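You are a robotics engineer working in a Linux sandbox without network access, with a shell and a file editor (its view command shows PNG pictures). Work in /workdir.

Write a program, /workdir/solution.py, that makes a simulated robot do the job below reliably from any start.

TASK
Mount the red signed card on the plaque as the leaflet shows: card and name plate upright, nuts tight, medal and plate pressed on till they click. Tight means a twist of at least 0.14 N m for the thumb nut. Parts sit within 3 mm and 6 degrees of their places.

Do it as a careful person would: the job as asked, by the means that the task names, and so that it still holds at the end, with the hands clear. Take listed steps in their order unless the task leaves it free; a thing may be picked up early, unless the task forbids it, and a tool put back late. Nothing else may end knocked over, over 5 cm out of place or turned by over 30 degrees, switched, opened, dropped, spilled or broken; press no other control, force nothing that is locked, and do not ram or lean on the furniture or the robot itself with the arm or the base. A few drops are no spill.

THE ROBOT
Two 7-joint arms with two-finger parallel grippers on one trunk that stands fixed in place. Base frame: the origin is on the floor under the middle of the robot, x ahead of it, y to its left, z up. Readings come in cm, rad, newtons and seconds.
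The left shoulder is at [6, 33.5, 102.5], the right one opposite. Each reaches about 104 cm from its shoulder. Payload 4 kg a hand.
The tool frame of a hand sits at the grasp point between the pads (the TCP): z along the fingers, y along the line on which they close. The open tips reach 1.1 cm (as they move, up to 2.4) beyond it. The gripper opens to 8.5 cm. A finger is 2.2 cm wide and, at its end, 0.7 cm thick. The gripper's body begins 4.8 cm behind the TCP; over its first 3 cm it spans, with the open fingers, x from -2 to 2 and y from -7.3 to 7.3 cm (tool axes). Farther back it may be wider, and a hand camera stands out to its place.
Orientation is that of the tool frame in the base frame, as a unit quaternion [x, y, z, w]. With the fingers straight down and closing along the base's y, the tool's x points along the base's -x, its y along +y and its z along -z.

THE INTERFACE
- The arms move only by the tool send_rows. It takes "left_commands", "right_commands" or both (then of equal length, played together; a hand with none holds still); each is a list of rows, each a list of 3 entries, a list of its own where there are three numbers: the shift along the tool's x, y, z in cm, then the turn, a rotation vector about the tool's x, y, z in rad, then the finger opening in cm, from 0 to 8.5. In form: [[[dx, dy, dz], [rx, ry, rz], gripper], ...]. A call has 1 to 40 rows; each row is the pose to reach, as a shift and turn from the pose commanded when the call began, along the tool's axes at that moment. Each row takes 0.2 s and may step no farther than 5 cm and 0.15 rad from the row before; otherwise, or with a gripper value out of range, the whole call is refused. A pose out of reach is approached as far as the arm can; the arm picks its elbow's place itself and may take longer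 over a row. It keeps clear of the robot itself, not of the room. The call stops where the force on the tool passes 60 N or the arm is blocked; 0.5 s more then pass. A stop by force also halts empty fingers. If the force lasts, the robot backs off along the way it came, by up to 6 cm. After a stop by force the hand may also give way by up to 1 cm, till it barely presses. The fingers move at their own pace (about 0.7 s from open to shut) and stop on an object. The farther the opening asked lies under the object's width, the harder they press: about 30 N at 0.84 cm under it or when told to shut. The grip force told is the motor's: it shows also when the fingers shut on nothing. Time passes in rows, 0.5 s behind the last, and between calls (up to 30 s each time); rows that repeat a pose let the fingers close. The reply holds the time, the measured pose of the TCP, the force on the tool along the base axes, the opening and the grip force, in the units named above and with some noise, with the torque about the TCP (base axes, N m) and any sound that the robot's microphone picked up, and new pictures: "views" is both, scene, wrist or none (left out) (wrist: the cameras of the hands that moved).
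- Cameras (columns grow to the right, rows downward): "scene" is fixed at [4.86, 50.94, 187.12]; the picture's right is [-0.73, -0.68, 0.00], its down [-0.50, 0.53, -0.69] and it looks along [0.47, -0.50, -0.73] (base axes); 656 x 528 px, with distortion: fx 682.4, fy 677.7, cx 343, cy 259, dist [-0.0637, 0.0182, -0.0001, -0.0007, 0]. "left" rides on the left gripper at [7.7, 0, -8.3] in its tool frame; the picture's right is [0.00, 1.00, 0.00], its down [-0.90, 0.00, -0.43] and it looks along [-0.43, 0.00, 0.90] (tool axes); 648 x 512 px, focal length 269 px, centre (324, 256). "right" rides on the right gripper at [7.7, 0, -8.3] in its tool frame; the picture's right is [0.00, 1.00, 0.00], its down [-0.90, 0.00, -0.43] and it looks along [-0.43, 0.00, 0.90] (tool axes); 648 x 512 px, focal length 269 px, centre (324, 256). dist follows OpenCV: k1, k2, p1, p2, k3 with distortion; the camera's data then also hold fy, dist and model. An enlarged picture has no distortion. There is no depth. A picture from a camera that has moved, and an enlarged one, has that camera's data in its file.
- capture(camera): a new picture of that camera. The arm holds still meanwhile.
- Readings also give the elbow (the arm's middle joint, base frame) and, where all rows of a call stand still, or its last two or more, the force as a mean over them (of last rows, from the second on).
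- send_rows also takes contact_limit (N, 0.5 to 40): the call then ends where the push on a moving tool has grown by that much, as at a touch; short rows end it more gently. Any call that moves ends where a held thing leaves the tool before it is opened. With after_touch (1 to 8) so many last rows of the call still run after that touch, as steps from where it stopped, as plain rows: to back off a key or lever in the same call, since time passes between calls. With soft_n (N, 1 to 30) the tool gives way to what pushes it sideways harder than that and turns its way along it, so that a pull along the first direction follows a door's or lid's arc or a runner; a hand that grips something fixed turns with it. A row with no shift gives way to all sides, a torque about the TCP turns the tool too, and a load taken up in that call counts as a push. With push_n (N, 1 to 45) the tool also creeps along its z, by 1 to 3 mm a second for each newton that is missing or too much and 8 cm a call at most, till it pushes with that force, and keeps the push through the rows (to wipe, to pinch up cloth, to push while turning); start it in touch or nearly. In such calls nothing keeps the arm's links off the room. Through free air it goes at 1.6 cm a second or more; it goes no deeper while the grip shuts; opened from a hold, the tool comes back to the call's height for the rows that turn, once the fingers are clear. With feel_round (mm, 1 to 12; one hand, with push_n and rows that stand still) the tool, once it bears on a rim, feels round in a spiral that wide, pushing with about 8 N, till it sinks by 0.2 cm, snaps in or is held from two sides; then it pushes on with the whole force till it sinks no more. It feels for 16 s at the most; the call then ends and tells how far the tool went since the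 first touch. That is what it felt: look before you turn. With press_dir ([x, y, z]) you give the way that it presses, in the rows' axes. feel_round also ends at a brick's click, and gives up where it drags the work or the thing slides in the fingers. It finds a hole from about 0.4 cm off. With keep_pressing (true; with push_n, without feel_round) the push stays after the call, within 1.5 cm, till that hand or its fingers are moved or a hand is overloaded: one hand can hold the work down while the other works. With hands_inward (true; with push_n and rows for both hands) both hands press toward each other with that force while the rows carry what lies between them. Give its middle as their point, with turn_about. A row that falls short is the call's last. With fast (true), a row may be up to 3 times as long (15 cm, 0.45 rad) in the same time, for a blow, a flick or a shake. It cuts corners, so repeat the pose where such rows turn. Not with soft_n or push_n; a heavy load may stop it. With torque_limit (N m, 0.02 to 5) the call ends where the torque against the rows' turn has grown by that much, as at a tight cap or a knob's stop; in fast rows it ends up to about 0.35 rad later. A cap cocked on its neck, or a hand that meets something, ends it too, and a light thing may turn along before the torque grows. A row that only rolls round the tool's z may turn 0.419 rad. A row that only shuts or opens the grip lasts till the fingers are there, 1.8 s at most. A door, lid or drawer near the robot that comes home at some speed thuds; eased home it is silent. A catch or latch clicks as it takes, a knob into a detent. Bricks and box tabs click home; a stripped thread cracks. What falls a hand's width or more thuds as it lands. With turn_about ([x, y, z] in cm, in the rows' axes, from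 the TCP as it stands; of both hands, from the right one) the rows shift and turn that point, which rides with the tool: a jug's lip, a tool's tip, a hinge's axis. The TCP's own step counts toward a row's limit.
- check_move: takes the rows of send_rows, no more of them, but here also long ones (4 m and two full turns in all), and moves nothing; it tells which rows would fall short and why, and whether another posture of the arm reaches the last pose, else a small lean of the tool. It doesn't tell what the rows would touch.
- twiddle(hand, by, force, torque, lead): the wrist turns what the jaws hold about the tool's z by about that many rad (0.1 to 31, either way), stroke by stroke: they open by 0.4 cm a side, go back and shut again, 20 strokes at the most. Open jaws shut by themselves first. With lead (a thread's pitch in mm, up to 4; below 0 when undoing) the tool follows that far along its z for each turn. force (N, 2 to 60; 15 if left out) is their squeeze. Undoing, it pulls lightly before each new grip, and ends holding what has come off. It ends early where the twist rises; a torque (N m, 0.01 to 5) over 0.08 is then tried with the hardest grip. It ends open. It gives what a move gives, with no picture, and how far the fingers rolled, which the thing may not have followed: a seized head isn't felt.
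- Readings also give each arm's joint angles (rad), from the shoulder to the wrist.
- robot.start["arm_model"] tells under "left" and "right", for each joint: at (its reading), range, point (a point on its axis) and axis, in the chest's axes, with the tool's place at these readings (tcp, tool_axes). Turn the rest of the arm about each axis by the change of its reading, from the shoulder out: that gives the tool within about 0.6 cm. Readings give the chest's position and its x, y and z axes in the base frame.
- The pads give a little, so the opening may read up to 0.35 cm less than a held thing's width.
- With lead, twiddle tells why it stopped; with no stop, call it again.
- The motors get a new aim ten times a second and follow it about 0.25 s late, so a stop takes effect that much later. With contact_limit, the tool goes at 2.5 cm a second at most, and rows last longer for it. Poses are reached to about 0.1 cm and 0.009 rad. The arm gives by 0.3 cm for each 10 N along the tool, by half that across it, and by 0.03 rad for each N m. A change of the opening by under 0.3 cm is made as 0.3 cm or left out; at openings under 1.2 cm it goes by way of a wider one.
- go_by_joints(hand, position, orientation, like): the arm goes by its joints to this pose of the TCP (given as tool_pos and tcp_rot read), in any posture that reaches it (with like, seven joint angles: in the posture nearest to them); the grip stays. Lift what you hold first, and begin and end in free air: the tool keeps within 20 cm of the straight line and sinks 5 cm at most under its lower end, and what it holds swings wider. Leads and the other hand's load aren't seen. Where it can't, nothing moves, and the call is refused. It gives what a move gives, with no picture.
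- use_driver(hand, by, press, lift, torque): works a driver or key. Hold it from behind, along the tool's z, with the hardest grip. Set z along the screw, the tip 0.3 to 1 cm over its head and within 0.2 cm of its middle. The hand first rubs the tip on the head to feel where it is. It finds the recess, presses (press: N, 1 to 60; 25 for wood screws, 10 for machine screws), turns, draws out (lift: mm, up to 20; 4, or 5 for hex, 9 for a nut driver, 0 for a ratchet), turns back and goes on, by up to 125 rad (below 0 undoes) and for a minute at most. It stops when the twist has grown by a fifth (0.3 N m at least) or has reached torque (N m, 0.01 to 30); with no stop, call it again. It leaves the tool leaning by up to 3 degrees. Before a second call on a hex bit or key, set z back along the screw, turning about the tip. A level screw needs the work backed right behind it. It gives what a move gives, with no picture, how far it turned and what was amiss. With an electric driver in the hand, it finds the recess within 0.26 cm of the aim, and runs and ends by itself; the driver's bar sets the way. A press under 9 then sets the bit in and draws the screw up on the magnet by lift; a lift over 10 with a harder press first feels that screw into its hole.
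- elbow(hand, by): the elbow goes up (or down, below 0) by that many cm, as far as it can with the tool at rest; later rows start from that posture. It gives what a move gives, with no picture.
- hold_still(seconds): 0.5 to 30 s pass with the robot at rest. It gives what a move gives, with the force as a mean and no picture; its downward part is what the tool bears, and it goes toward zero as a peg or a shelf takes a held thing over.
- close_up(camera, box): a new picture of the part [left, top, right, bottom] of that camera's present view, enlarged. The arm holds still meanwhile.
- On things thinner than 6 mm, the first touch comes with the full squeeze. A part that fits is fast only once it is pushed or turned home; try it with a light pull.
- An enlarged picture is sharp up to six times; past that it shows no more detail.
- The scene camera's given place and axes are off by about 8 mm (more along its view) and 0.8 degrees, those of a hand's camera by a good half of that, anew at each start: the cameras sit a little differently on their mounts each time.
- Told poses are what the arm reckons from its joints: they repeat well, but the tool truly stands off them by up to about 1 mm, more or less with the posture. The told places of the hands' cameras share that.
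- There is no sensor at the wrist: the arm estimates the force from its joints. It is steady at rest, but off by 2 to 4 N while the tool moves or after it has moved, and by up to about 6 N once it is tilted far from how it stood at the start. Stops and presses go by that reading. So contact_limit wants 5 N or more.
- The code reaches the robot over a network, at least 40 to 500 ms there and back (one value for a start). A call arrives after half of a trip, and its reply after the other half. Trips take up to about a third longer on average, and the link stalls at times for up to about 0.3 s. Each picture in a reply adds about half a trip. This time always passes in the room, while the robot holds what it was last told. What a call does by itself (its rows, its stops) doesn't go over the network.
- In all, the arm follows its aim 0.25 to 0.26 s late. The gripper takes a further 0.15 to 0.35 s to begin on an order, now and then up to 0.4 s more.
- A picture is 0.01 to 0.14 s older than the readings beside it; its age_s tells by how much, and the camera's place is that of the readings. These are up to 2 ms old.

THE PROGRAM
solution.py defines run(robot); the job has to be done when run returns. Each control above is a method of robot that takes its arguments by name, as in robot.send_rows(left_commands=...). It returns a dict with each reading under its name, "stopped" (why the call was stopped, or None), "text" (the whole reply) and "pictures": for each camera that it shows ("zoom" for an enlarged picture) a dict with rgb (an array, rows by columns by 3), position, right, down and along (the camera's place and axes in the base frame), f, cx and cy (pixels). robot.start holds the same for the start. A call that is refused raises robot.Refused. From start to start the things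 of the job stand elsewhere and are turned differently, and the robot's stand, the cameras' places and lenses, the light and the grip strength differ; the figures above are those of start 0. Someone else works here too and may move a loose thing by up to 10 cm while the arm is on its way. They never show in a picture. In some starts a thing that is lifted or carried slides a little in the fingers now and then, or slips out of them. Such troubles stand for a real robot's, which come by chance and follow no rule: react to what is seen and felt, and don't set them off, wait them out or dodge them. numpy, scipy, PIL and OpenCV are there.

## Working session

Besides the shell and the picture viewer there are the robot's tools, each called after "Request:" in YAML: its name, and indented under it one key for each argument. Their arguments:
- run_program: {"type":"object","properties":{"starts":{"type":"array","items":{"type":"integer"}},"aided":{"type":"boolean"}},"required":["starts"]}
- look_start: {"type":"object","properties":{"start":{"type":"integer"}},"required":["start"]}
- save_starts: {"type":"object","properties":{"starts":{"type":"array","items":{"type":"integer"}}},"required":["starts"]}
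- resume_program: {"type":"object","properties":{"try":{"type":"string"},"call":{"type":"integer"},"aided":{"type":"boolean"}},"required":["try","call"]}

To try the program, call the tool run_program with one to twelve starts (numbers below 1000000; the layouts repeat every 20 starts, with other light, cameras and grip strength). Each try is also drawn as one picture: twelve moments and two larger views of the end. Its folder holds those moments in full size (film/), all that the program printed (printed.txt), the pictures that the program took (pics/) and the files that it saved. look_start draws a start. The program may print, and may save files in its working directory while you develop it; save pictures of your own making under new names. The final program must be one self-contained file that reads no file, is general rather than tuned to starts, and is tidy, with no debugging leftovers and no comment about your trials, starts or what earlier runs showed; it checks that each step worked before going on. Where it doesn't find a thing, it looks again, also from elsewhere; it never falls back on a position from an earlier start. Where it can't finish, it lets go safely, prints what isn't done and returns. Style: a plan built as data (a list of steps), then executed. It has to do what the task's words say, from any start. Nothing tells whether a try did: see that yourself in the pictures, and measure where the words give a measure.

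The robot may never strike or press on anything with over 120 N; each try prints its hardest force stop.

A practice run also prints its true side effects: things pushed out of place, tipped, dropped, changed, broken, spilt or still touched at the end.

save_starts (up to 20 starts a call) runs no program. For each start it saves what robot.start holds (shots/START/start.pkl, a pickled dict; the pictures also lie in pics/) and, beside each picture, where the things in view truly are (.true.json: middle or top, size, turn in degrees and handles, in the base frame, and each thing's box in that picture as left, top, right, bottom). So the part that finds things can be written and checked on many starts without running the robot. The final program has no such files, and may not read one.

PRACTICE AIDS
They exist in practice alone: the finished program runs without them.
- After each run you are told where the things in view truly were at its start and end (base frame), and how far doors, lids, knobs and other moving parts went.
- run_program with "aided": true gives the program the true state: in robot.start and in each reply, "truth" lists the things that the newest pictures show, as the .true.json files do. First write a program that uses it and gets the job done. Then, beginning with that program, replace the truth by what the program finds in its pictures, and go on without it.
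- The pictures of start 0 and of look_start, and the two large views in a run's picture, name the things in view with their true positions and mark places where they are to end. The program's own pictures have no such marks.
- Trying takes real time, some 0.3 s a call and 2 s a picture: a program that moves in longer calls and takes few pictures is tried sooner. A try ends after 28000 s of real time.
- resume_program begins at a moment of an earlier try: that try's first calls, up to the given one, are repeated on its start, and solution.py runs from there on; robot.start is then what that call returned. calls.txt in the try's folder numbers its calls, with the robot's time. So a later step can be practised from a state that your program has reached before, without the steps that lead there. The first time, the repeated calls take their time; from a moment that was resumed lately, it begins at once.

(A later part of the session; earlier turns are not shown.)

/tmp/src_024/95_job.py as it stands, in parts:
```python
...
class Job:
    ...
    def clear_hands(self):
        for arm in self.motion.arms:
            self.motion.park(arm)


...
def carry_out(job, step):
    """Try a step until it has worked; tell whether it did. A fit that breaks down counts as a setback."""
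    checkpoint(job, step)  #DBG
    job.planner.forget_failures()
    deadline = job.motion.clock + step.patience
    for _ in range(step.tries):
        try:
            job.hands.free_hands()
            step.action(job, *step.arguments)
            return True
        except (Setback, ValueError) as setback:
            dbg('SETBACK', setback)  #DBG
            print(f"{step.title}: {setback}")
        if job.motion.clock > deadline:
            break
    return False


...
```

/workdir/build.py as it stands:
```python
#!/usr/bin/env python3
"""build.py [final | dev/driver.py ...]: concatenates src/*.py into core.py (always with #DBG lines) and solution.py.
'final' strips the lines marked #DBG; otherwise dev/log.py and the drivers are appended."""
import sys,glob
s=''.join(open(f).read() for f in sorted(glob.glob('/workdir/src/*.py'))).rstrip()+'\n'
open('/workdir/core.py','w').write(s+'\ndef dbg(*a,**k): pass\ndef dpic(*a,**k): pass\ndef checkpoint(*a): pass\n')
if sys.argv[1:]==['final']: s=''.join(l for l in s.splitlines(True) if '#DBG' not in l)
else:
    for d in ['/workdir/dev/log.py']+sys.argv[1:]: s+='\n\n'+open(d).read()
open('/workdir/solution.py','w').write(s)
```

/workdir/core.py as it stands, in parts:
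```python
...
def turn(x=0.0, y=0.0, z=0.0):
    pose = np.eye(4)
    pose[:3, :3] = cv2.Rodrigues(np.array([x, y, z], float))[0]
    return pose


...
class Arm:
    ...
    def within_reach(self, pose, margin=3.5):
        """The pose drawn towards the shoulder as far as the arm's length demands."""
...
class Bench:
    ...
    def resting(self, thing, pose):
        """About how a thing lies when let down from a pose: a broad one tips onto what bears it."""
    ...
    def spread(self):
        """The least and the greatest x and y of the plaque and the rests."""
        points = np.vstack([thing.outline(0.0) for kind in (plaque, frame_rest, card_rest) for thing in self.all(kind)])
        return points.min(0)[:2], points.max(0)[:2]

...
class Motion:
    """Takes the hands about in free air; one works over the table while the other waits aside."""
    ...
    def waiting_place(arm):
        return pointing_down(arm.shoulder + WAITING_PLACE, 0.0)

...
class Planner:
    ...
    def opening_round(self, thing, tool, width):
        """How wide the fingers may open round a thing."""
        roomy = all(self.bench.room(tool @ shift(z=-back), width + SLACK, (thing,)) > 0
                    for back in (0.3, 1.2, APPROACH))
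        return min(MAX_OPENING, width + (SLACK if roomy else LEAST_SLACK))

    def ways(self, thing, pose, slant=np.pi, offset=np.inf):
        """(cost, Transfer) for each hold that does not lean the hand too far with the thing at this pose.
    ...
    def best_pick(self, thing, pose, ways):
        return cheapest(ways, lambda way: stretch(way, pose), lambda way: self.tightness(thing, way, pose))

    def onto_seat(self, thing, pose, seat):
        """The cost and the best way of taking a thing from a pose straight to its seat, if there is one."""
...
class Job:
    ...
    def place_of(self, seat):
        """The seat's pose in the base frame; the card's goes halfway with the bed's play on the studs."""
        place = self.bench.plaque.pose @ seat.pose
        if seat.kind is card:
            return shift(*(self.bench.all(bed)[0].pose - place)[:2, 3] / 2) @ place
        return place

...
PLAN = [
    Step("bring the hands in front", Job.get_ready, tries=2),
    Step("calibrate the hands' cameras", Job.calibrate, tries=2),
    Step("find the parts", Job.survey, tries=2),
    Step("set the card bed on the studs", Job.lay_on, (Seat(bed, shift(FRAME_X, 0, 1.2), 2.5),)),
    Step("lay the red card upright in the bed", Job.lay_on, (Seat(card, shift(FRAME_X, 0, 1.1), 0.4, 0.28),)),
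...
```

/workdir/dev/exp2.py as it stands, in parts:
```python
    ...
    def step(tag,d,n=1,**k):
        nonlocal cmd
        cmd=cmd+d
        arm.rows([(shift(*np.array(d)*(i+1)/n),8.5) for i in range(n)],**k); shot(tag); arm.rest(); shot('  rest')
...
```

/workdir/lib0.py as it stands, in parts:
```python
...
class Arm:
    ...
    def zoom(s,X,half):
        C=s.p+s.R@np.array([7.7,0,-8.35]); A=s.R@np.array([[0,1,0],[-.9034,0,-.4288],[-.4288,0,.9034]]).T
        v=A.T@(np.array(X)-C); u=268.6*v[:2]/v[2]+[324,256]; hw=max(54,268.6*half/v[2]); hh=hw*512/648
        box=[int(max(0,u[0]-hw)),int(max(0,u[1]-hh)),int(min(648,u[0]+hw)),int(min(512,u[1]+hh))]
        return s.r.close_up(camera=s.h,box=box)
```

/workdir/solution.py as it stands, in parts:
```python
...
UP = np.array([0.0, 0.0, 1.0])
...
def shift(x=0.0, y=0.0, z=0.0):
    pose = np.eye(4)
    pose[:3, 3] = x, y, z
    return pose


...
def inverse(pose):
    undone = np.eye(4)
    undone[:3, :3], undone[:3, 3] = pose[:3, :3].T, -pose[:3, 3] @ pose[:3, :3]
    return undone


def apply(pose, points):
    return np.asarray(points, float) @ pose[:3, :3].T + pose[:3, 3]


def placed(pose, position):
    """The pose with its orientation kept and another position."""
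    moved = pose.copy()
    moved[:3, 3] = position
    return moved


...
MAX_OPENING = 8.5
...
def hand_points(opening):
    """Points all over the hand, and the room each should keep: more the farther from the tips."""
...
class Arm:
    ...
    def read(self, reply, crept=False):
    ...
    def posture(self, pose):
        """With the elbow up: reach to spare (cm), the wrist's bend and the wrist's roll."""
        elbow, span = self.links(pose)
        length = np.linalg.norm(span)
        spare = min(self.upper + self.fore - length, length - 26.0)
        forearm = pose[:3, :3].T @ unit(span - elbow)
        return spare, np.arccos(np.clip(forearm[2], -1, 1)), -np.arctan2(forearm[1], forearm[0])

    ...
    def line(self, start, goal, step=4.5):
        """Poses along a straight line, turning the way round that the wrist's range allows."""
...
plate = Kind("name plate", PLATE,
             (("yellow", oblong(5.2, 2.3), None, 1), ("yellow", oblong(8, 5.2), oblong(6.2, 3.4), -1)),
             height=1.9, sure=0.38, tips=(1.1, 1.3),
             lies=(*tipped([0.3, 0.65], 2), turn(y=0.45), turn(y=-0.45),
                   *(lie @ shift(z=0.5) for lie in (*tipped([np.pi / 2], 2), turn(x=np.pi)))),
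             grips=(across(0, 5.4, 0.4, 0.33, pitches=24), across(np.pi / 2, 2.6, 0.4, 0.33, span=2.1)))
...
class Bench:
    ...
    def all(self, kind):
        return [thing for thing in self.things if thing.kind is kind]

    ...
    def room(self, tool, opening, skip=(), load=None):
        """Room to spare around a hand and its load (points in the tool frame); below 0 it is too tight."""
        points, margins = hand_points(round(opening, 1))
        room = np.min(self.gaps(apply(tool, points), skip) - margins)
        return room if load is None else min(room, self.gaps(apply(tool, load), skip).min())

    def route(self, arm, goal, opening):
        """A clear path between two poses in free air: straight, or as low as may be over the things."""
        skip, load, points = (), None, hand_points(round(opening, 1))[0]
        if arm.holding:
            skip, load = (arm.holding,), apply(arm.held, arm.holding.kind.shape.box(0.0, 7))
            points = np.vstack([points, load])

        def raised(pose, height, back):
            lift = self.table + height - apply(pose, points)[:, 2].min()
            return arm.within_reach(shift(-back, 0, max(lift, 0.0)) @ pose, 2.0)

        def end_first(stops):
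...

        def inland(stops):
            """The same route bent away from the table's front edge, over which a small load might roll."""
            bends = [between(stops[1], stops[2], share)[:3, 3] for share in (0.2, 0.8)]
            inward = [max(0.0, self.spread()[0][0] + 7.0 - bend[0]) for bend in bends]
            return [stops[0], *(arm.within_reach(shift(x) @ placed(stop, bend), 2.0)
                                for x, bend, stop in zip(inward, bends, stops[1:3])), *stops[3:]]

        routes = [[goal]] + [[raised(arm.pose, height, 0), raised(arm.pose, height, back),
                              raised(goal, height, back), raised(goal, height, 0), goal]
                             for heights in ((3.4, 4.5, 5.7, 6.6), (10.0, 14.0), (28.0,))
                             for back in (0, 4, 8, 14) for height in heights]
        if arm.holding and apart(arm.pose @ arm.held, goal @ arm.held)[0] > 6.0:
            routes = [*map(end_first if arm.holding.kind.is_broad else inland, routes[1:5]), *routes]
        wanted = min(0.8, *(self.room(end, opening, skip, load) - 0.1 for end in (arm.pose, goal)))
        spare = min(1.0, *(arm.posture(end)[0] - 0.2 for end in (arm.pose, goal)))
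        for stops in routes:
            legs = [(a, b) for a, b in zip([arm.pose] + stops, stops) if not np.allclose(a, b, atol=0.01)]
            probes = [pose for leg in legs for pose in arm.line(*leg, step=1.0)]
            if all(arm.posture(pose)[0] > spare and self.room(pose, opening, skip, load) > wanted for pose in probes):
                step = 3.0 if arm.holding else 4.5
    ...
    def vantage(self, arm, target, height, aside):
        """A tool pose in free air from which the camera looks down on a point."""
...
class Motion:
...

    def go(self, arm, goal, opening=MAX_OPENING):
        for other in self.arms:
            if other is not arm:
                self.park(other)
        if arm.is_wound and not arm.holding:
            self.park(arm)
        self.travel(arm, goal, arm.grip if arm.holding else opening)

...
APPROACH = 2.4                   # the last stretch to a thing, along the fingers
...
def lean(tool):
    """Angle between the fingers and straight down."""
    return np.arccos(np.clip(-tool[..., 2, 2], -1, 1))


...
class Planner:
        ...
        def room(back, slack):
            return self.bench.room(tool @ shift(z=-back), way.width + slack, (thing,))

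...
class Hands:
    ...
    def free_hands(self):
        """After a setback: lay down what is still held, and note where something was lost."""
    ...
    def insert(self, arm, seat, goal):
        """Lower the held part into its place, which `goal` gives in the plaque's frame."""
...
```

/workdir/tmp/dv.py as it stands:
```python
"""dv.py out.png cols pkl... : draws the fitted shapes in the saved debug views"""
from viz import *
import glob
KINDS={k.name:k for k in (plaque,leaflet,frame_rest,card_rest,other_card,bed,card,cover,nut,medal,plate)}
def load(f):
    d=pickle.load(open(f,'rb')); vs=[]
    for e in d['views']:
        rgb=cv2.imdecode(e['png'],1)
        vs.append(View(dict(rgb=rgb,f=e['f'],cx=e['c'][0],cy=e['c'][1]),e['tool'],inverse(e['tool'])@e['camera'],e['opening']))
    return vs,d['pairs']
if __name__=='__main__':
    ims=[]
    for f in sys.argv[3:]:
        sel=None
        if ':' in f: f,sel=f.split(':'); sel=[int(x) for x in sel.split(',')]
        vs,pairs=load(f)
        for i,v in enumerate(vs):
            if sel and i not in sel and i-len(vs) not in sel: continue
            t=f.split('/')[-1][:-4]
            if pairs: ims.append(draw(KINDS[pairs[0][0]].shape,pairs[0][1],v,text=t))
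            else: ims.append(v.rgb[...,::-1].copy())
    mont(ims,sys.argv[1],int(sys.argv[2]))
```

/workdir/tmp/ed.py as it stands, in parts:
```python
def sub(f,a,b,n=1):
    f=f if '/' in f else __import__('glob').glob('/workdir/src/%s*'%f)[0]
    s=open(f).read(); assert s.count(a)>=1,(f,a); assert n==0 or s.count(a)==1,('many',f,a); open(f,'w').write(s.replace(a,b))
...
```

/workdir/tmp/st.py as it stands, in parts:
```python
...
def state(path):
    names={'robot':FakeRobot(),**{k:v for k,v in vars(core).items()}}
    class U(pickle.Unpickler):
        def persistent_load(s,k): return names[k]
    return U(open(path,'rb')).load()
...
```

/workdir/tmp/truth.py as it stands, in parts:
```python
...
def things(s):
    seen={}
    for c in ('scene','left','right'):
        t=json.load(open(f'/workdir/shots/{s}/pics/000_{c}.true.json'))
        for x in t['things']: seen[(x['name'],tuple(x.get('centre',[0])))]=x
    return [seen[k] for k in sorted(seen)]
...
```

```bash
cd /workdir; tail -62 runs/025_start194/calls.txt | awk '{printf "%s:%s:%s  ", $1,$2,$4}'; echo; python3 - <<'E'
import glob,cv2,numpy as np,json
fs=sorted(glob.glob('/workdir/runs/025_start194/pics/*zoom.png'))[-15:]
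t=[]
for f in fs:
    im=cv2.resize(cv2.imread(f),(388,307),interpolation=cv2.INTER_AREA); cv2.putText(im,f.split('/')[-1][:3],(4,22),0,.8,(0,255,255),2); t.append(im)
    j=json.load(open(f[:-3]+'json')); print(f[-12:-9],j['position'],j['right'],j['along'])
cv2.imwrite('/workdir/tmp/m194.png',np.vstack([np.hstack(t[i:i+5]) for i in range(0,15,5)]))
E
```

```text
439:1508.4:send_rows  440:1509.5:hold_still  441:1512.2:send_rows  442:1515.0:send_rows  443:1516.1:hold_still  444:1516.2:close_up  445:1518.1:send_rows  446:1519.2:hold_still  447:1519.3:close_up  448:1521.2:send_rows  449:1522.3:hold_still  450:1522.4:close_up  451:1523.9:send_rows  452:1525.0:hold_still  453:1525.1:close_up  454:1531.3:send_rows  455:1532.5:send_rows  456:1533.6:hold_still  457:1533.7:close_up  458:1534.7:send_rows  459:1536.9:send_rows  460:1538.9:send_rows  461:1540.1:send_rows  462:1541.2:hold_still  463:1541.3:close_up  464:1544.2:send_rows  465:1545.3:hold_still  466:1546.5:send_rows  467:1551.2:send_rows  468:1552.8:send_rows  469:1553.9:hold_still  470:1554.0:close_up  471:1556.3:send_rows  472:1557.4:hold_still  473:1557.5:close_up  474:1565.6:send_rows  475:1568.6:send_rows  476:1569.7:hold_still  477:1569.8:close_up  478:1571.7:send_rows  479:1572.8:hold_still  480:1572.9:close_up  481:1577.0:send_rows  482:1579.8:send_rows  483:1580.9:hold_still  484:1581.0:close_up  485:1582.9:send_rows  486:1584.0:hold_still  487:1584.1:close_up  488:1590.3:send_rows  489:1591.5:send_rows  490:1592.5:hold_still  491:1592.7:close_up  492:1593.7:send_rows  493:1595.9:send_rows  494:1597.9:send_rows  495:1599.2:send_rows  496:1600.3:hold_still  497:1600.4:close_up  498:1601.5:send_rows  499:1610.5:send_rows  500:1611.7:send_rows  
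478 [47.53, 9.04, 107.91] [0.6643, -0.7474, 0.0] [-0.328, -0.2914, -0.8986]
494 [42.2, -4.55, 118.71] [0.7429, -0.6694, 0.0004] [-0.0653, -0.0731, -0.9952]
497 [32.17, 4.26, 118.66] [0.7419, -0.6706, -0.002] [-0.0616, -0.0651, -0.996]
500 [38.86, 6.43, 112.81] [0.7218, -0.692, -0.0014] [-0.0647, -0.0655, -0.9958]
503 [45.8, -0.17, 112.71] [0.7219, -0.6919, -0.0014] [-0.065, -0.0657, -0.9957]
507 [36.28, -43.8, 104.69] [-0.9928, -0.1198, -0.0041] [-0.071, 0.6155, -0.7848]
513 [36.26, -43.12, 104.19] [-0.9929, -0.1195, 0.0017] [-0.0729, 0.5944, -0.8009]
520 [35.62, -37.69, 112.57] [0.0624, -0.9981, -0.0004] [-0.0963, -0.0057, -0.9953]
523 [34.98, -27.6, 112.52] [0.0548, -0.9985, 0.0016] [-0.0949, -0.0069, -0.9954]
527 [41.25, 5.06, 119.02] [-0.7397, -0.6729, -0.0045] [-0.0623, 0.075, -0.9952]
530 [31.44, -3.96, 118.93] [-0.7393, -0.6733, -0.0054] [-0.0621, 0.0761, -0.9952]
534 [42.09, -4.61, 118.69] [0.7425, -0.6698, -0.0025] [-0.0639, -0.0672, -0.9957]
537 [32.16, 4.32, 118.73] [0.7427, -0.6697, -0.0026] [-0.0641, -0.0674, -0.9957]
542 [35.17, -43.75, 104.75] [-0.9996, -0.0286, -0.0001] [-0.0176, 0.6171, -0.7868]
548 [35.24, -43.2, 103.99] [-0.9996, -0.0285, -0.001] [-0.0169, 0.6172, -0.7866]
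```

View /workdir/tmp/m194.png

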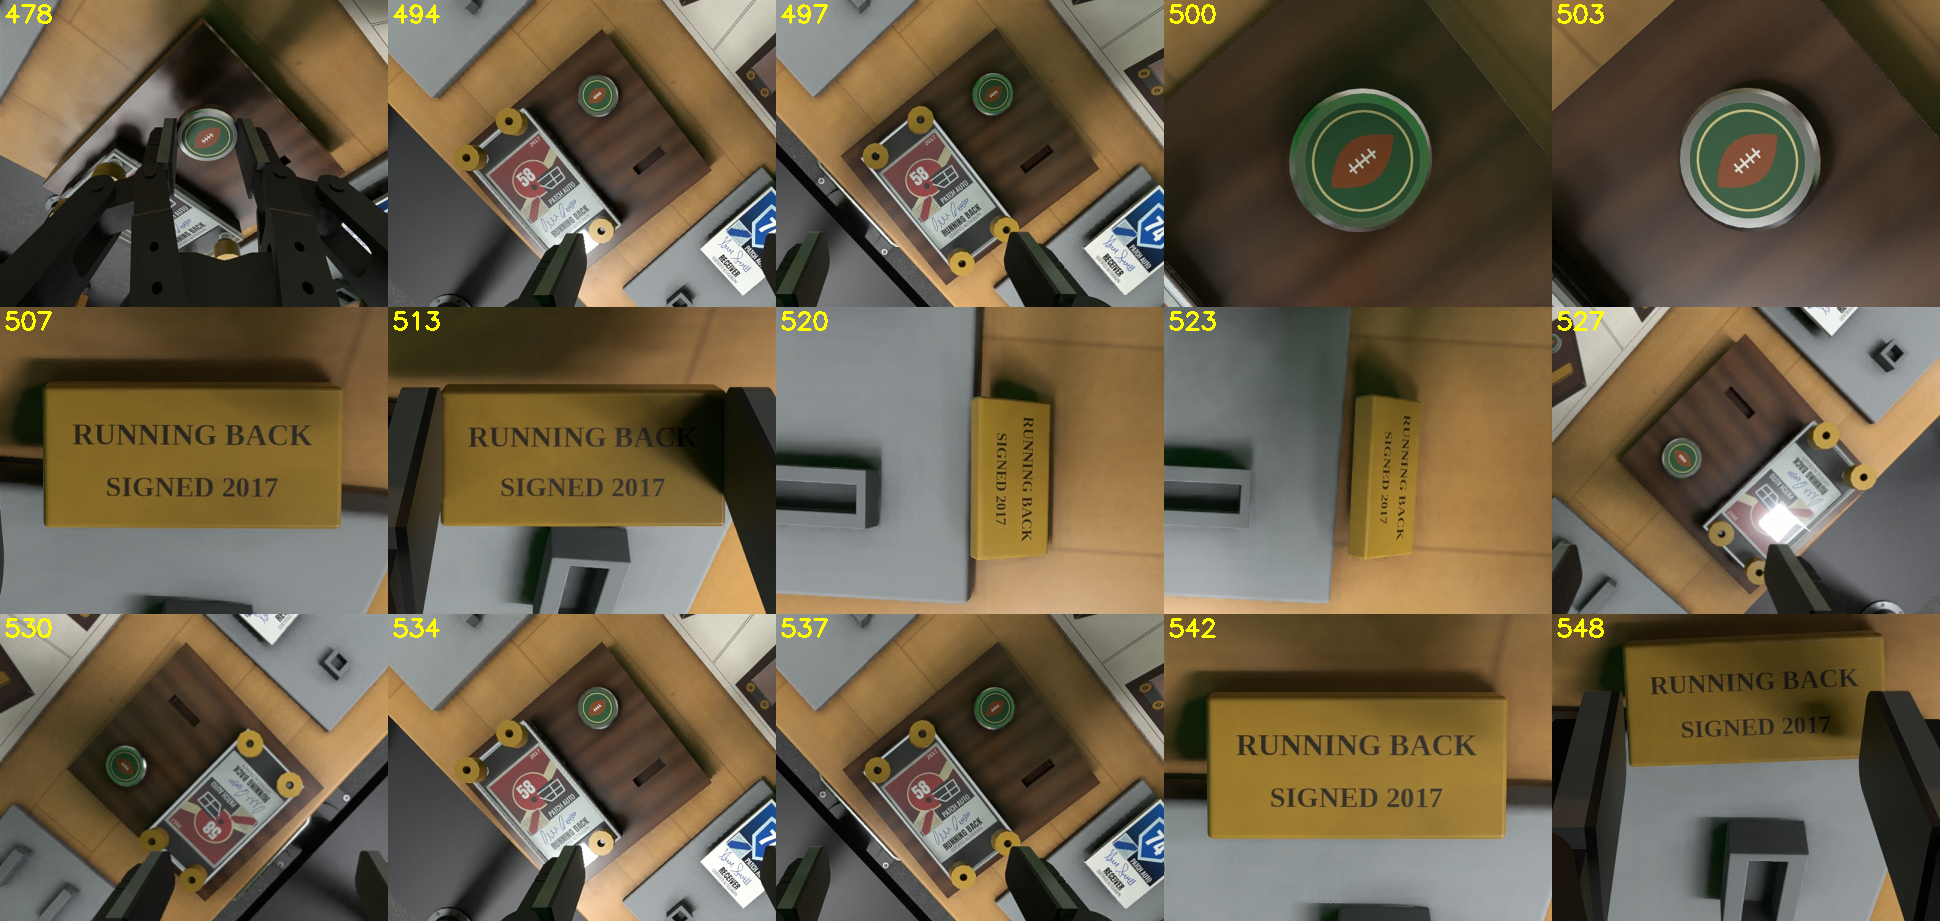

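```bash
cd /workdir; cat tmp/st.py; ls runs/023_start154/state_11*; cat > tmp/t_route.py <<'E'
from st import *
import json,glob
job=state(glob.glob('/workdir/runs/023_start154/state_11*')[0]); B=job.bench; arm=job.motion.arms[1]
print('bounds back',B.back,'right',B.right,'table',B.table)
j=json.load(open('/workdir/runs/025_start194/pics/548_zoom.json'))
cam=placed(np.eye(4),j['position']); cam[:3,:3]=Rotation.from_matrix(np.c_[j['right'],j['down'],j['along']]).as_matrix()
nominal=shift(7.7,0,-8.35); nominal[:3,:3]=Rotation.from_matrix(np.c_[[0,1,0],[-.9,0,-.43],[-.43,0,.9]]).as_matrix()
tool=cam@inverse(nominal)@shift(z=-APPROACH); print('tool',tool[:3,3],'lean',np.degrees(lean(tool)),'posture',arm.posture(tool))
arm.pose=arm.measured=tool; arm.joints[6]=arm.side*arm.posture(tool)[2]; arm.holding=None
th=B.all(plate)[0]; point=th.middle+.4*UP; h=16+.65*plate.shape.radius
for side in(-1,1):
    goal=B.vantage(arm,point,h,side*.28*h); print('goal',goal[:3,3],arm.posture(goal),'room start/goal',B.room(tool,8.5),B.room(goal,8.5))
    P=hand_points(8.5)[0]
    print(' along straight:',[(round(B.room(p,8.5),2),round(apply(p,P)[:,1].min()-B.right,1)) for p in arm.line(tool,goal,1.0)])
    try: print(' route',len(B.route(arm,goal,8.5)))
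    except Setback as e: print(' ',e)
E
cd tmp; ../build.py >/dev/null; python3 t_route.py; cp /tmp/solution_024.py ../solution.py
```

```text
"""load a pickled job state offline"""
from dv import *
class FakeRobot:
    class Refused(Exception): pass
def state(path):
    names={'robot':FakeRobot(),**{k:v for k,v in vars(core).items()}}
    class U(pickle.Unpickler):
        def persistent_load(s,k): return names[k]
    return U(open(path,'rb')).load()
def fmt(x): return '[%.2f %.2f %.2f|%.1f° t%.1f°]'%(*x[:3,3],np.degrees(heading(x)),np.degrees(np.arccos(np.clip(x[2,2],-1,1))))
runs/023_start154/state_11_405.pkl
bounds back 64.35880339752637 right -48.512364 table 93.01955568802471
tool [ 34.992 -34.391  99.862] lean 12.593214681876578 posture (np.float64(14.944610129375747), np.float64(1.165260307189141), np.float64(1.1886833444072942))
goal [ 31.465 -37.697 102.588] (np.float64(7.0983158774688135), np.float64(0.900423442588866), np.float64(-0.3763173879126906)) room start/goal 0.5241133183740356 1.5
 along straight: [(np.float64(0.36), np.float64(1.2)), (np.float64(0.3), np.float64(1.2)), (np.float64(0.08), np.float64(1.1)), (np.float64(-0.03), np.float64(1.0)), (np.float64(-0.02), np.float64(1.0)), (np.float64(0.1), np.float64(1.1)), (np.float64(0.35), np.float64(1.4)), (np.float64(0.72), np.float64(1.7)), (np.float64(1.21), np.float64(2.2)), (np.float64(1.5), np.float64(2.8)), (np.float64(1.5), np.float64(3.5)), (np.float64(1.5), np.float64(3.3)), (np.float64(1.5), np.float64(3.3)), (np.float64(1.5), np.float64(3.2))]
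  there is no clear way for the right hand
goal [ 31.234 -27.649 102.588] (np.float64(7.175385084979567), np.float64(0.9022888407686679), np.float64(0.4131987896114082)) room start/goal 0.5241133183740356 1.5
 along straight: [(np.float64(1.42), np.float64(2.3)), (np.float64(1.5), np.float64(3.4)), (np.float64(1.5), np.float64(4.4)), (np.float64(1.5), np.float64(5.4)), (np.float64(1.5), np.float64(6.8)), (np.float64(1.5), np.float64(8.4)), (np.float64(1.5), np.float64(10.5)), (np.float64(1.5), np.float64(12.2)), (np.float64(1.5), np.float64(13.2))]
 route 9
```

```bash
cd /workdir; cat > tmp/t_fuzz.py <<'E'
"""routes from the poses in which a hand is left after a slip, to vantages / the waiting place / the seat"""
from st import *
import glob,time,collections,sys
rng=np.random.default_rng(int(sys.argv[1])); C=collections.Counter(); bad=[]; t0=time.time()
for path in sorted(glob.glob('/workdir/runs/023_start*/state_10_*'))[int(sys.argv[1])%2::2]:
    job=state(path); B=job.bench; low,high=B.spread()
    for n in range(22):
        kind=(plate,medal)[n%2]; th=B.all(kind)[0]; seat=PLAN[11 if kind is plate else 10].arguments[0]
        edge=n%3
        x=rng.uniform(low[0]-2,high[0]+5) if edge!=1 else rng.uniform(high[0],high[0]+6)
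        y=rng.uniform(low[1]-7,low[1]+1) if edge!=1 else rng.uniform(low[1],high[1])
        pose=shift(x,y,100)@turn(z=rng.uniform(0,6.3))@turn(x=rng.choice([0,.3,-.3,.45]))
        th.pose=B.resting(th,pose); th.seen_by=None
        if th.pose[2,3]>B.table+3.5: continue
        for a in job.motion.arms: a.failures.clear(); a.holding=None
        way=job.planner.onto_seat(th,th.pose,job.place_of(seat))[1] or job.planner.best_pick(th,th.pose,job.planner.ways(th,th.pose))[1]
        if not way: C['no pick']+=1; continue
        arm=way.arm; tool=th.pose@inverse(way.held); h=16+.65*kind.shape.radius
        above=arm.within_reach(tool@shift(z=-APPROACH),.2); lifted=arm.within_reach(shift(z=1.6)@tool,.2); op=job.planner.opening_round(th,tool,way.width)
        V=[B.vantage(arm,th.middle+.4*UP,h,s*.28*h) for s in(-1,1)]; home=Motion.waiting_place(arm)
        cases=[('above>vantage',above,v,8.5,False) for v in V]+[('vantage>above',v,above,op,False) for v in V]+[('home>above',home,above,op,False),('above>home',above,home,op,False),('slip>home',lifted@shift(z=-APPROACH),home,way.width-.85,False)]
        cases+=[('slip>vantage',lifted@shift(z=-APPROACH),v,8.5,False) for v in V]+[('home>vantage',home,v,8.5,False) for v in V]+[('v>v',V[0],V[1],8.5,False)]
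        if way.final: cases.append(('carry',lifted,arm.within_reach(shift(z=2)@way.goal@inverse(way.held),.5),way.width-.85,True))
        for name,a,b,o,hold in cases:
            arm.pose=arm.measured=a; arm.joints[6]=arm.side*arm.posture(a)[2]; arm.holding=th if hold else None; arm.held=way.held; C[name+' n']+=1
            try: B.route(arm,b,o)
            except Setback: C[name+' FAIL']+=1; bad.append((name,arm.name,path[-23:-17],a[:3,3].round(1).tolist(),b[:3,3].round(1).tolist(),round(B.room(a,o,(th,) if hold else ()),2),round(B.room(b,o,(th,) if hold else ()),2),round(B.right,1),round(B.back,1)))
print(dict(sorted(C.items())),'%.0f s'%(time.time()-t0)); [print(*b) for b in bad[:12]]
E
cd tmp; export OMP_NUM_THREADS=1 OPENBLAS_NUM_THREADS=1; (timeout 550 python3 t_fuzz.py 0 > f0.txt 2>&1 &) ; timeout 550 python3 t_fuzz.py 1 > f1.txt 2>&1; sleep 15; cat f0.txt f1.txt
```

```text
{'above>home n': 115, 'above>vantage FAIL': 2, 'above>vantage n': 230, 'carry n': 114, 'home>above n': 115, 'home>vantage n': 230, 'slip>home n': 115, 'slip>vantage FAIL': 2, 'slip>vantage n': 230, 'v>v n': 115, 'vantage>above FAIL': 2, 'vantage>above n': 230} 176 s
above>vantage right art154 [52.8, -37.5, 98.4] [42.6, -39.4, 108.4] 0.49 1.13 -48.5 64.4
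vantage>above right art154 [42.6, -39.4, 108.4] [52.8, -37.5, 98.4] 1.21 0.49 -48.5 64.4
slip>vantage right art154 [52.8, -37.5, 100.0] [42.6, -39.4, 108.4] 0.49 1.13 -48.5 64.4
above>vantage right art156 [44.7, -40.6, 98.9] [32.2, -40.3, 111.1] 1.19 0.25 -48.4 73.8
vantage>above right art156 [32.2, -40.3, 111.1] [44.7, -40.6, 98.9] 0.43 1.13 -48.4 73.8
slip>vantage right art156 [44.7, -40.6, 100.5] [32.2, -40.3, 111.1] 1.19 0.25 -48.4 73.8
{'above>home n': 108, 'above>vantage FAIL': 6, 'above>vantage n': 216, 'carry n': 106, 'home>above n': 108, 'home>vantage n': 216, 'no pick': 4, 'slip>home n': 108, 'slip>vantage FAIL': 6, 'slip>vantage n': 216, 'v>v n': 108, 'vantage>above FAIL': 3, 'vantage>above n': 216} 227 s
above>vantage right art155 [55.2, -39.2, 98.3] [50.6, -42.4, 101.1] 0.79 1.5 -53.1 82.9
vantage>above right art155 [50.6, -42.4, 101.1] [55.2, -39.2, 98.3] 1.5 0.72 -53.1 82.9
slip>vantage right art155 [55.2, -39.2, 99.9] [50.6, -42.4, 101.1] 0.79 1.5 -53.1 82.9
above>vantage right art155 [57.1, -41.0, 98.4] [52.3, -44.1, 102.1] 0.69 1.06 -53.1 82.9
vantage>above right art155 [52.3, -44.1, 102.1] [57.1, -41.0, 98.4] 1.2 0.69 -53.1 82.9
slip>vantage right art155 [57.1, -41.0, 100.0] [52.3, -44.1, 102.1] 0.69 1.06 -53.1 82.9
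above>vantage right art163 [47.0, -53.4, 97.5] [44.8, -48.8, 101.4] 1.5 1.16 -57.2 83.9
slip>vantage right art163 [47.0, -53.4, 99.1] [44.8, -48.8, 101.4] 1.5 1.16 -57.2 83.9
above>vantage right art163 [64.8, -53.1, 97.8] [62.3, -48.5, 104.7] 0.95 1.14 -57.2 83.9
slip>vantage right art163 [64.8, -53.1, 99.4] [62.3, -48.5, 104.7] 0.95 1.14 -57.2 83.9
above>vantage right art163 [53.8, -50.6, 99.1] [40.0, -49.1, 111.5] 0.57 0.47 -57.2 83.9
slip>vantage right art163 [53.8, -50.6, 100.7] [40.0, -49.1, 111.5] 0.57 0.47 -57.2 83.9
```

```bash
cd /workdir; python3 - <<'E'
import sys; sys.path.insert(0,'tmp')
from ed import *
sub('60','''        """A clear path between two poses in free air: straight, or as low as may be over the things."""''',
'''        """A clear path between two poses in free air: straight, or low over the things and off the bounds."""''')
sub('60','''        def raised(pose, height, back):
            lift = self.table + height - apply(pose, points)[:, 2].min()
            return arm.within_reach(shift(-back, 0, max(lift, 0.0)) @ pose, 2.0)
''','''        def raised(pose, height, back=0.0, left=0.0):
            lift = self.table + height - apply(pose, points)[:, 2].min()
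            return arm.within_reach(shift(-back, left, max(lift, 0.0)) @ pose, 2.0)
''')
sub('60','''        routes = [[goal]] + [[raised(arm.pose, height, 0), raised(arm.pose, height, back),
                              raised(goal, height, back), raised(goal, height, 0), goal]
                             for heights in ((3.4, 4.5, 5.7, 6.6), (10.0, 14.0), (28.0,))
                             for back in (0, 4, 8, 14) for height in heights]
''','''        routes = [[goal]] + [[raised(arm.pose, height), raised(arm.pose, height, *detour),
                              raised(goal, height, *detour), raised(goal, height), goal]
                             for heights in ((3.4, 4.5, 5.7, 6.6), (10.0, 14.0), (28.0,))
                             for detour in ((0, 0), (4, 0), (8, 0), (14, 0), (0, 5), (7, 7)) for height in heights]
''')
sub('60','''    def go(self, arm, goal, opening=MAX_OPENING):
        for other in self.arms:''','''    def go(self, arm, goal, opening=MAX_OPENING):
        """Take a hand to a pose once the other one is out of its way."""
        for other in self.arms:''')
sub('95','''    """Try a step until it has worked; tell whether it did. A fit that breaks down counts as a setback."""''',
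'''    """Try a step until it has worked; tell whether it did. A fit that breaks down counts as a setback.

    After a try that got nowhere, the next one begins with the hands at their waiting places.
    """''')
sub('95','''    deadline = job.motion.clock + step.patience
    for _ in range(step.tries):
        try:
            job.hands.free_hands()
            step.action''','''    deadline, begun = job.motion.clock + step.patience, None
    for _ in range(step.tries):
        stalled, begun = job.motion.clock == begun, job.motion.clock
        try:
            job.hands.free_hands()
            if stalled:
                job.clear_hands()
            step.action''')
E
./build.py; cp /tmp/solution_024.py solution.py; sed -n '/^def carry_out/,$p' src/95_job.py; cd tmp; python3 t_route.py | grep -v straight; export OMP_NUM_THREADS=1 OPENBLAS_NUM_THREADS=1; (timeout 500 python3 t_fuzz.py 0 > f0.txt 2>&1 &) ; timeout 500 python3 t_fuzz.py 1 > f1.txt 2>&1; sleep 15; cat f0.txt f1.txt
```

```text
def carry_out(job, step):
    """Try a step until it has worked; tell whether it did. A fit that breaks down counts as a setback.

    After a try that got nowhere, the next one begins with the hands at their waiting places.
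    """
    checkpoint(job, step)  #DBG
    job.planner.forget_failures()
    deadline, begun = job.motion.clock + step.patience, None
    for _ in range(step.tries):
        stalled, begun = job.motion.clock == begun, job.motion.clock
        try:
            job.hands.free_hands()
            if stalled:
                job.clear_hands()
            step.action(job, *step.arguments)
            return True
        except (Setback, ValueError) as setback:
            dbg('SETBACK', setback)  #DBG
            print(f"{step.title}: {setback}")
        if job.motion.clock > deadline:
            break
    return False


def run(robot):
    job = Job(robot)
    undone = list(PLAN)
    while undone and carry_out(job, undone[0]):
        undone.pop(0)
    if len(undone) > 1 and carry_out(job, undone[-1]):
        undone.pop()
    print("Not done: " + "; ".join(step.title for step in undone) if undone else "The card is mounted.")
bounds back 64.35880339752637 right -48.512364 table 93.01955568802471
tool [ 34.992 -34.391  99.862] lean 12.593214681876578 posture (np.float64(14.944610129375747), np.float64(1.165260307189141), np.float64(1.1886833444072942))
goal [ 31.465 -37.697 102.588] (np.float64(7.0983158774688135), np.float64(0.900423442588866), np.float64(-0.3763173879126906)) room start/goal 0.5241133183740356 1.5
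 route 21
goal [ 31.234 -27.649 102.588] (np.float64(7.175385084979567), np.float64(0.9022888407686679), np.float64(0.4131987896114082)) room start/goal 0.5241133183740356 1.5
 route 9
{'above>home n': 115, 'above>vantage n': 230, 'carry n': 114, 'home>above n': 115, 'home>vantage n': 230, 'slip>home n': 115, 'slip>vantage n': 230, 'v>v n': 115, 'vantage>above n': 230} 180 s
{'above>home n': 108, 'above>vantage n': 216, 'carry n': 106, 'home>above n': 108, 'home>vantage n': 216, 'no pick': 4, 'slip>home n': 108, 'slip>vantage n': 216, 'v>v n': 108, 'vantage>above n': 216} 219 s
```

```bash
cd /workdir; cd tmp; python3 - <<'E'
s=open('t_fuzz.py').read()
s=s.replace("""for path in sorted(glob.glob('/workdir/runs/023_start*/state_10_*'))[int(sys.argv[1])%2::2]:
    job=state(path); B=job.bench; low,high=B.spread()
    for n in range(22):
        kind=(plate,medal)[n%2]; th=B.all(kind)[0]; seat=PLAN[11 if kind is plate else 10].arguments[0]
        edge=n%3
        x=rng.uniform(low[0]-2,high[0]+5) if edge!=1 else rng.uniform(high[0],high[0]+6)
        y=rng.uniform(low[1]-7,low[1]+1) if edge!=1 else rng.uniform(low[1],high[1])
""","""for path,step in [(p,k) for k in (6,3,4,5,9) for p in sorted(glob.glob('/workdir/runs/023_start*/state_%d_*'%k))[int(sys.argv[1])%2::2]]:
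    job=state(path); B=job.bench; low,high=B.spread()
    for n in range(7):
        if time.time()-t0>480: break
        seat=PLAN[step].arguments[0]; kind=seat.kind; th=[t for t in B.all(kind) if t.seat is None][0]
        m=-4 if kind.is_broad else 3
        x=rng.uniform(low[0]-min(m,1),high[0]+m+2); y=rng.uniform(low[1]-m,high[1]+m)
""").replace("@turn(x=rng.choice([0,.3,-.3,.45]))","@turn(x=rng.choice([0,0,.8,1.57]) if kind is nut else 0)").replace("bad.append((name,","bad.append((name,kind.name,")
open('t_fuzz2.py','w').write(s)
E
export OMP_NUM_THREADS=1 OPENBLAS_NUM_THREADS=1; (timeout 560 python3 t_fuzz2.py 0 > f0.txt 2>&1 &) ; timeout 560 python3 t_fuzz2.py 1 > f1.txt 2>&1; sleep 12; cat f0.txt f1.txt
```

```text
{'above>home n': 144, 'above>vantage n': 288, 'carry n': 107, 'home>above n': 144, 'home>vantage n': 288, 'no pick': 2, 'slip>home n': 144, 'slip>vantage n': 288, 'v>v n': 144, 'vantage>above n': 288} 125 s
{'above>home n': 141, 'above>vantage n': 282, 'carry n': 109, 'home>above n': 141, 'home>vantage n': 282, 'no pick': 2, 'slip>home n': 141, 'slip>vantage n': 282, 'v>v n': 141, 'vantage>above n': 282} 127 s
```

```bash
cd /workdir; ./build.py final; python3 tmp/lint.py; awk 'length>120{print FNR": "$0}' solution.py; grep -c "dbg\|dpic\|checkpoint\|DBG" solution.py; python3 -c "import solution; print(len(solution.PLAN))"; diff /tmp/solution_024.py solution.py; cp solution.py /tmp/solution_026.py; rm -rf /tmp/src_026; cp -r src /tmp/src_026
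```

```text
unused local measure_at own
0
13
1058c1058
<         """A clear path between two poses in free air: straight, or as low as may be over the things."""
---
>         """A clear path between two poses in free air: straight, or low over the things and off the bounds."""
1064c1064
<         def raised(pose, height, back):
---
>         def raised(pose, height, back=0.0, left=0.0):
1066c1066
<             return arm.within_reach(shift(-back, 0, max(lift, 0.0)) @ pose, 2.0)
---
>             return arm.within_reach(shift(-back, left, max(lift, 0.0)) @ pose, 2.0)
1086,1087c1086,1087
<         routes = [[goal]] + [[raised(arm.pose, height, 0), raised(arm.pose, height, back),
<                               raised(goal, height, back), raised(goal, height, 0), goal]
---
>         routes = [[goal]] + [[raised(arm.pose, height), raised(arm.pose, height, *detour),
>                               raised(goal, height, *detour), raised(goal, height), goal]
1089c1089
<                              for back in (0, 4, 8, 14) for height in heights]
---
>                              for detour in ((0, 0), (4, 0), (8, 0), (14, 0), (0, 5), (7, 7)) for height in heights]
1160a1161
>         """Take a hand to a pose once the other one is out of its way."""
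2005c2006,2009
<     """Try a step until it has worked; tell whether it did. A fit that breaks down counts as a setback."""
---
>     """Try a step until it has worked; tell whether it did. A fit that breaks down counts as a setback.
> 
>     After a try that got nowhere, the next one begins with the hands at their waiting places.
>     """
2007c2011
<     deadline = job.motion.clock + step.patience
---
>     deadline, begun = job.motion.clock + step.patience, None
2008a2013
>         stalled, begun = job.motion.clock == begun, job.motion.clock
2010a2016,2017
>             if stalled:
>                 job.clear_hands()
```

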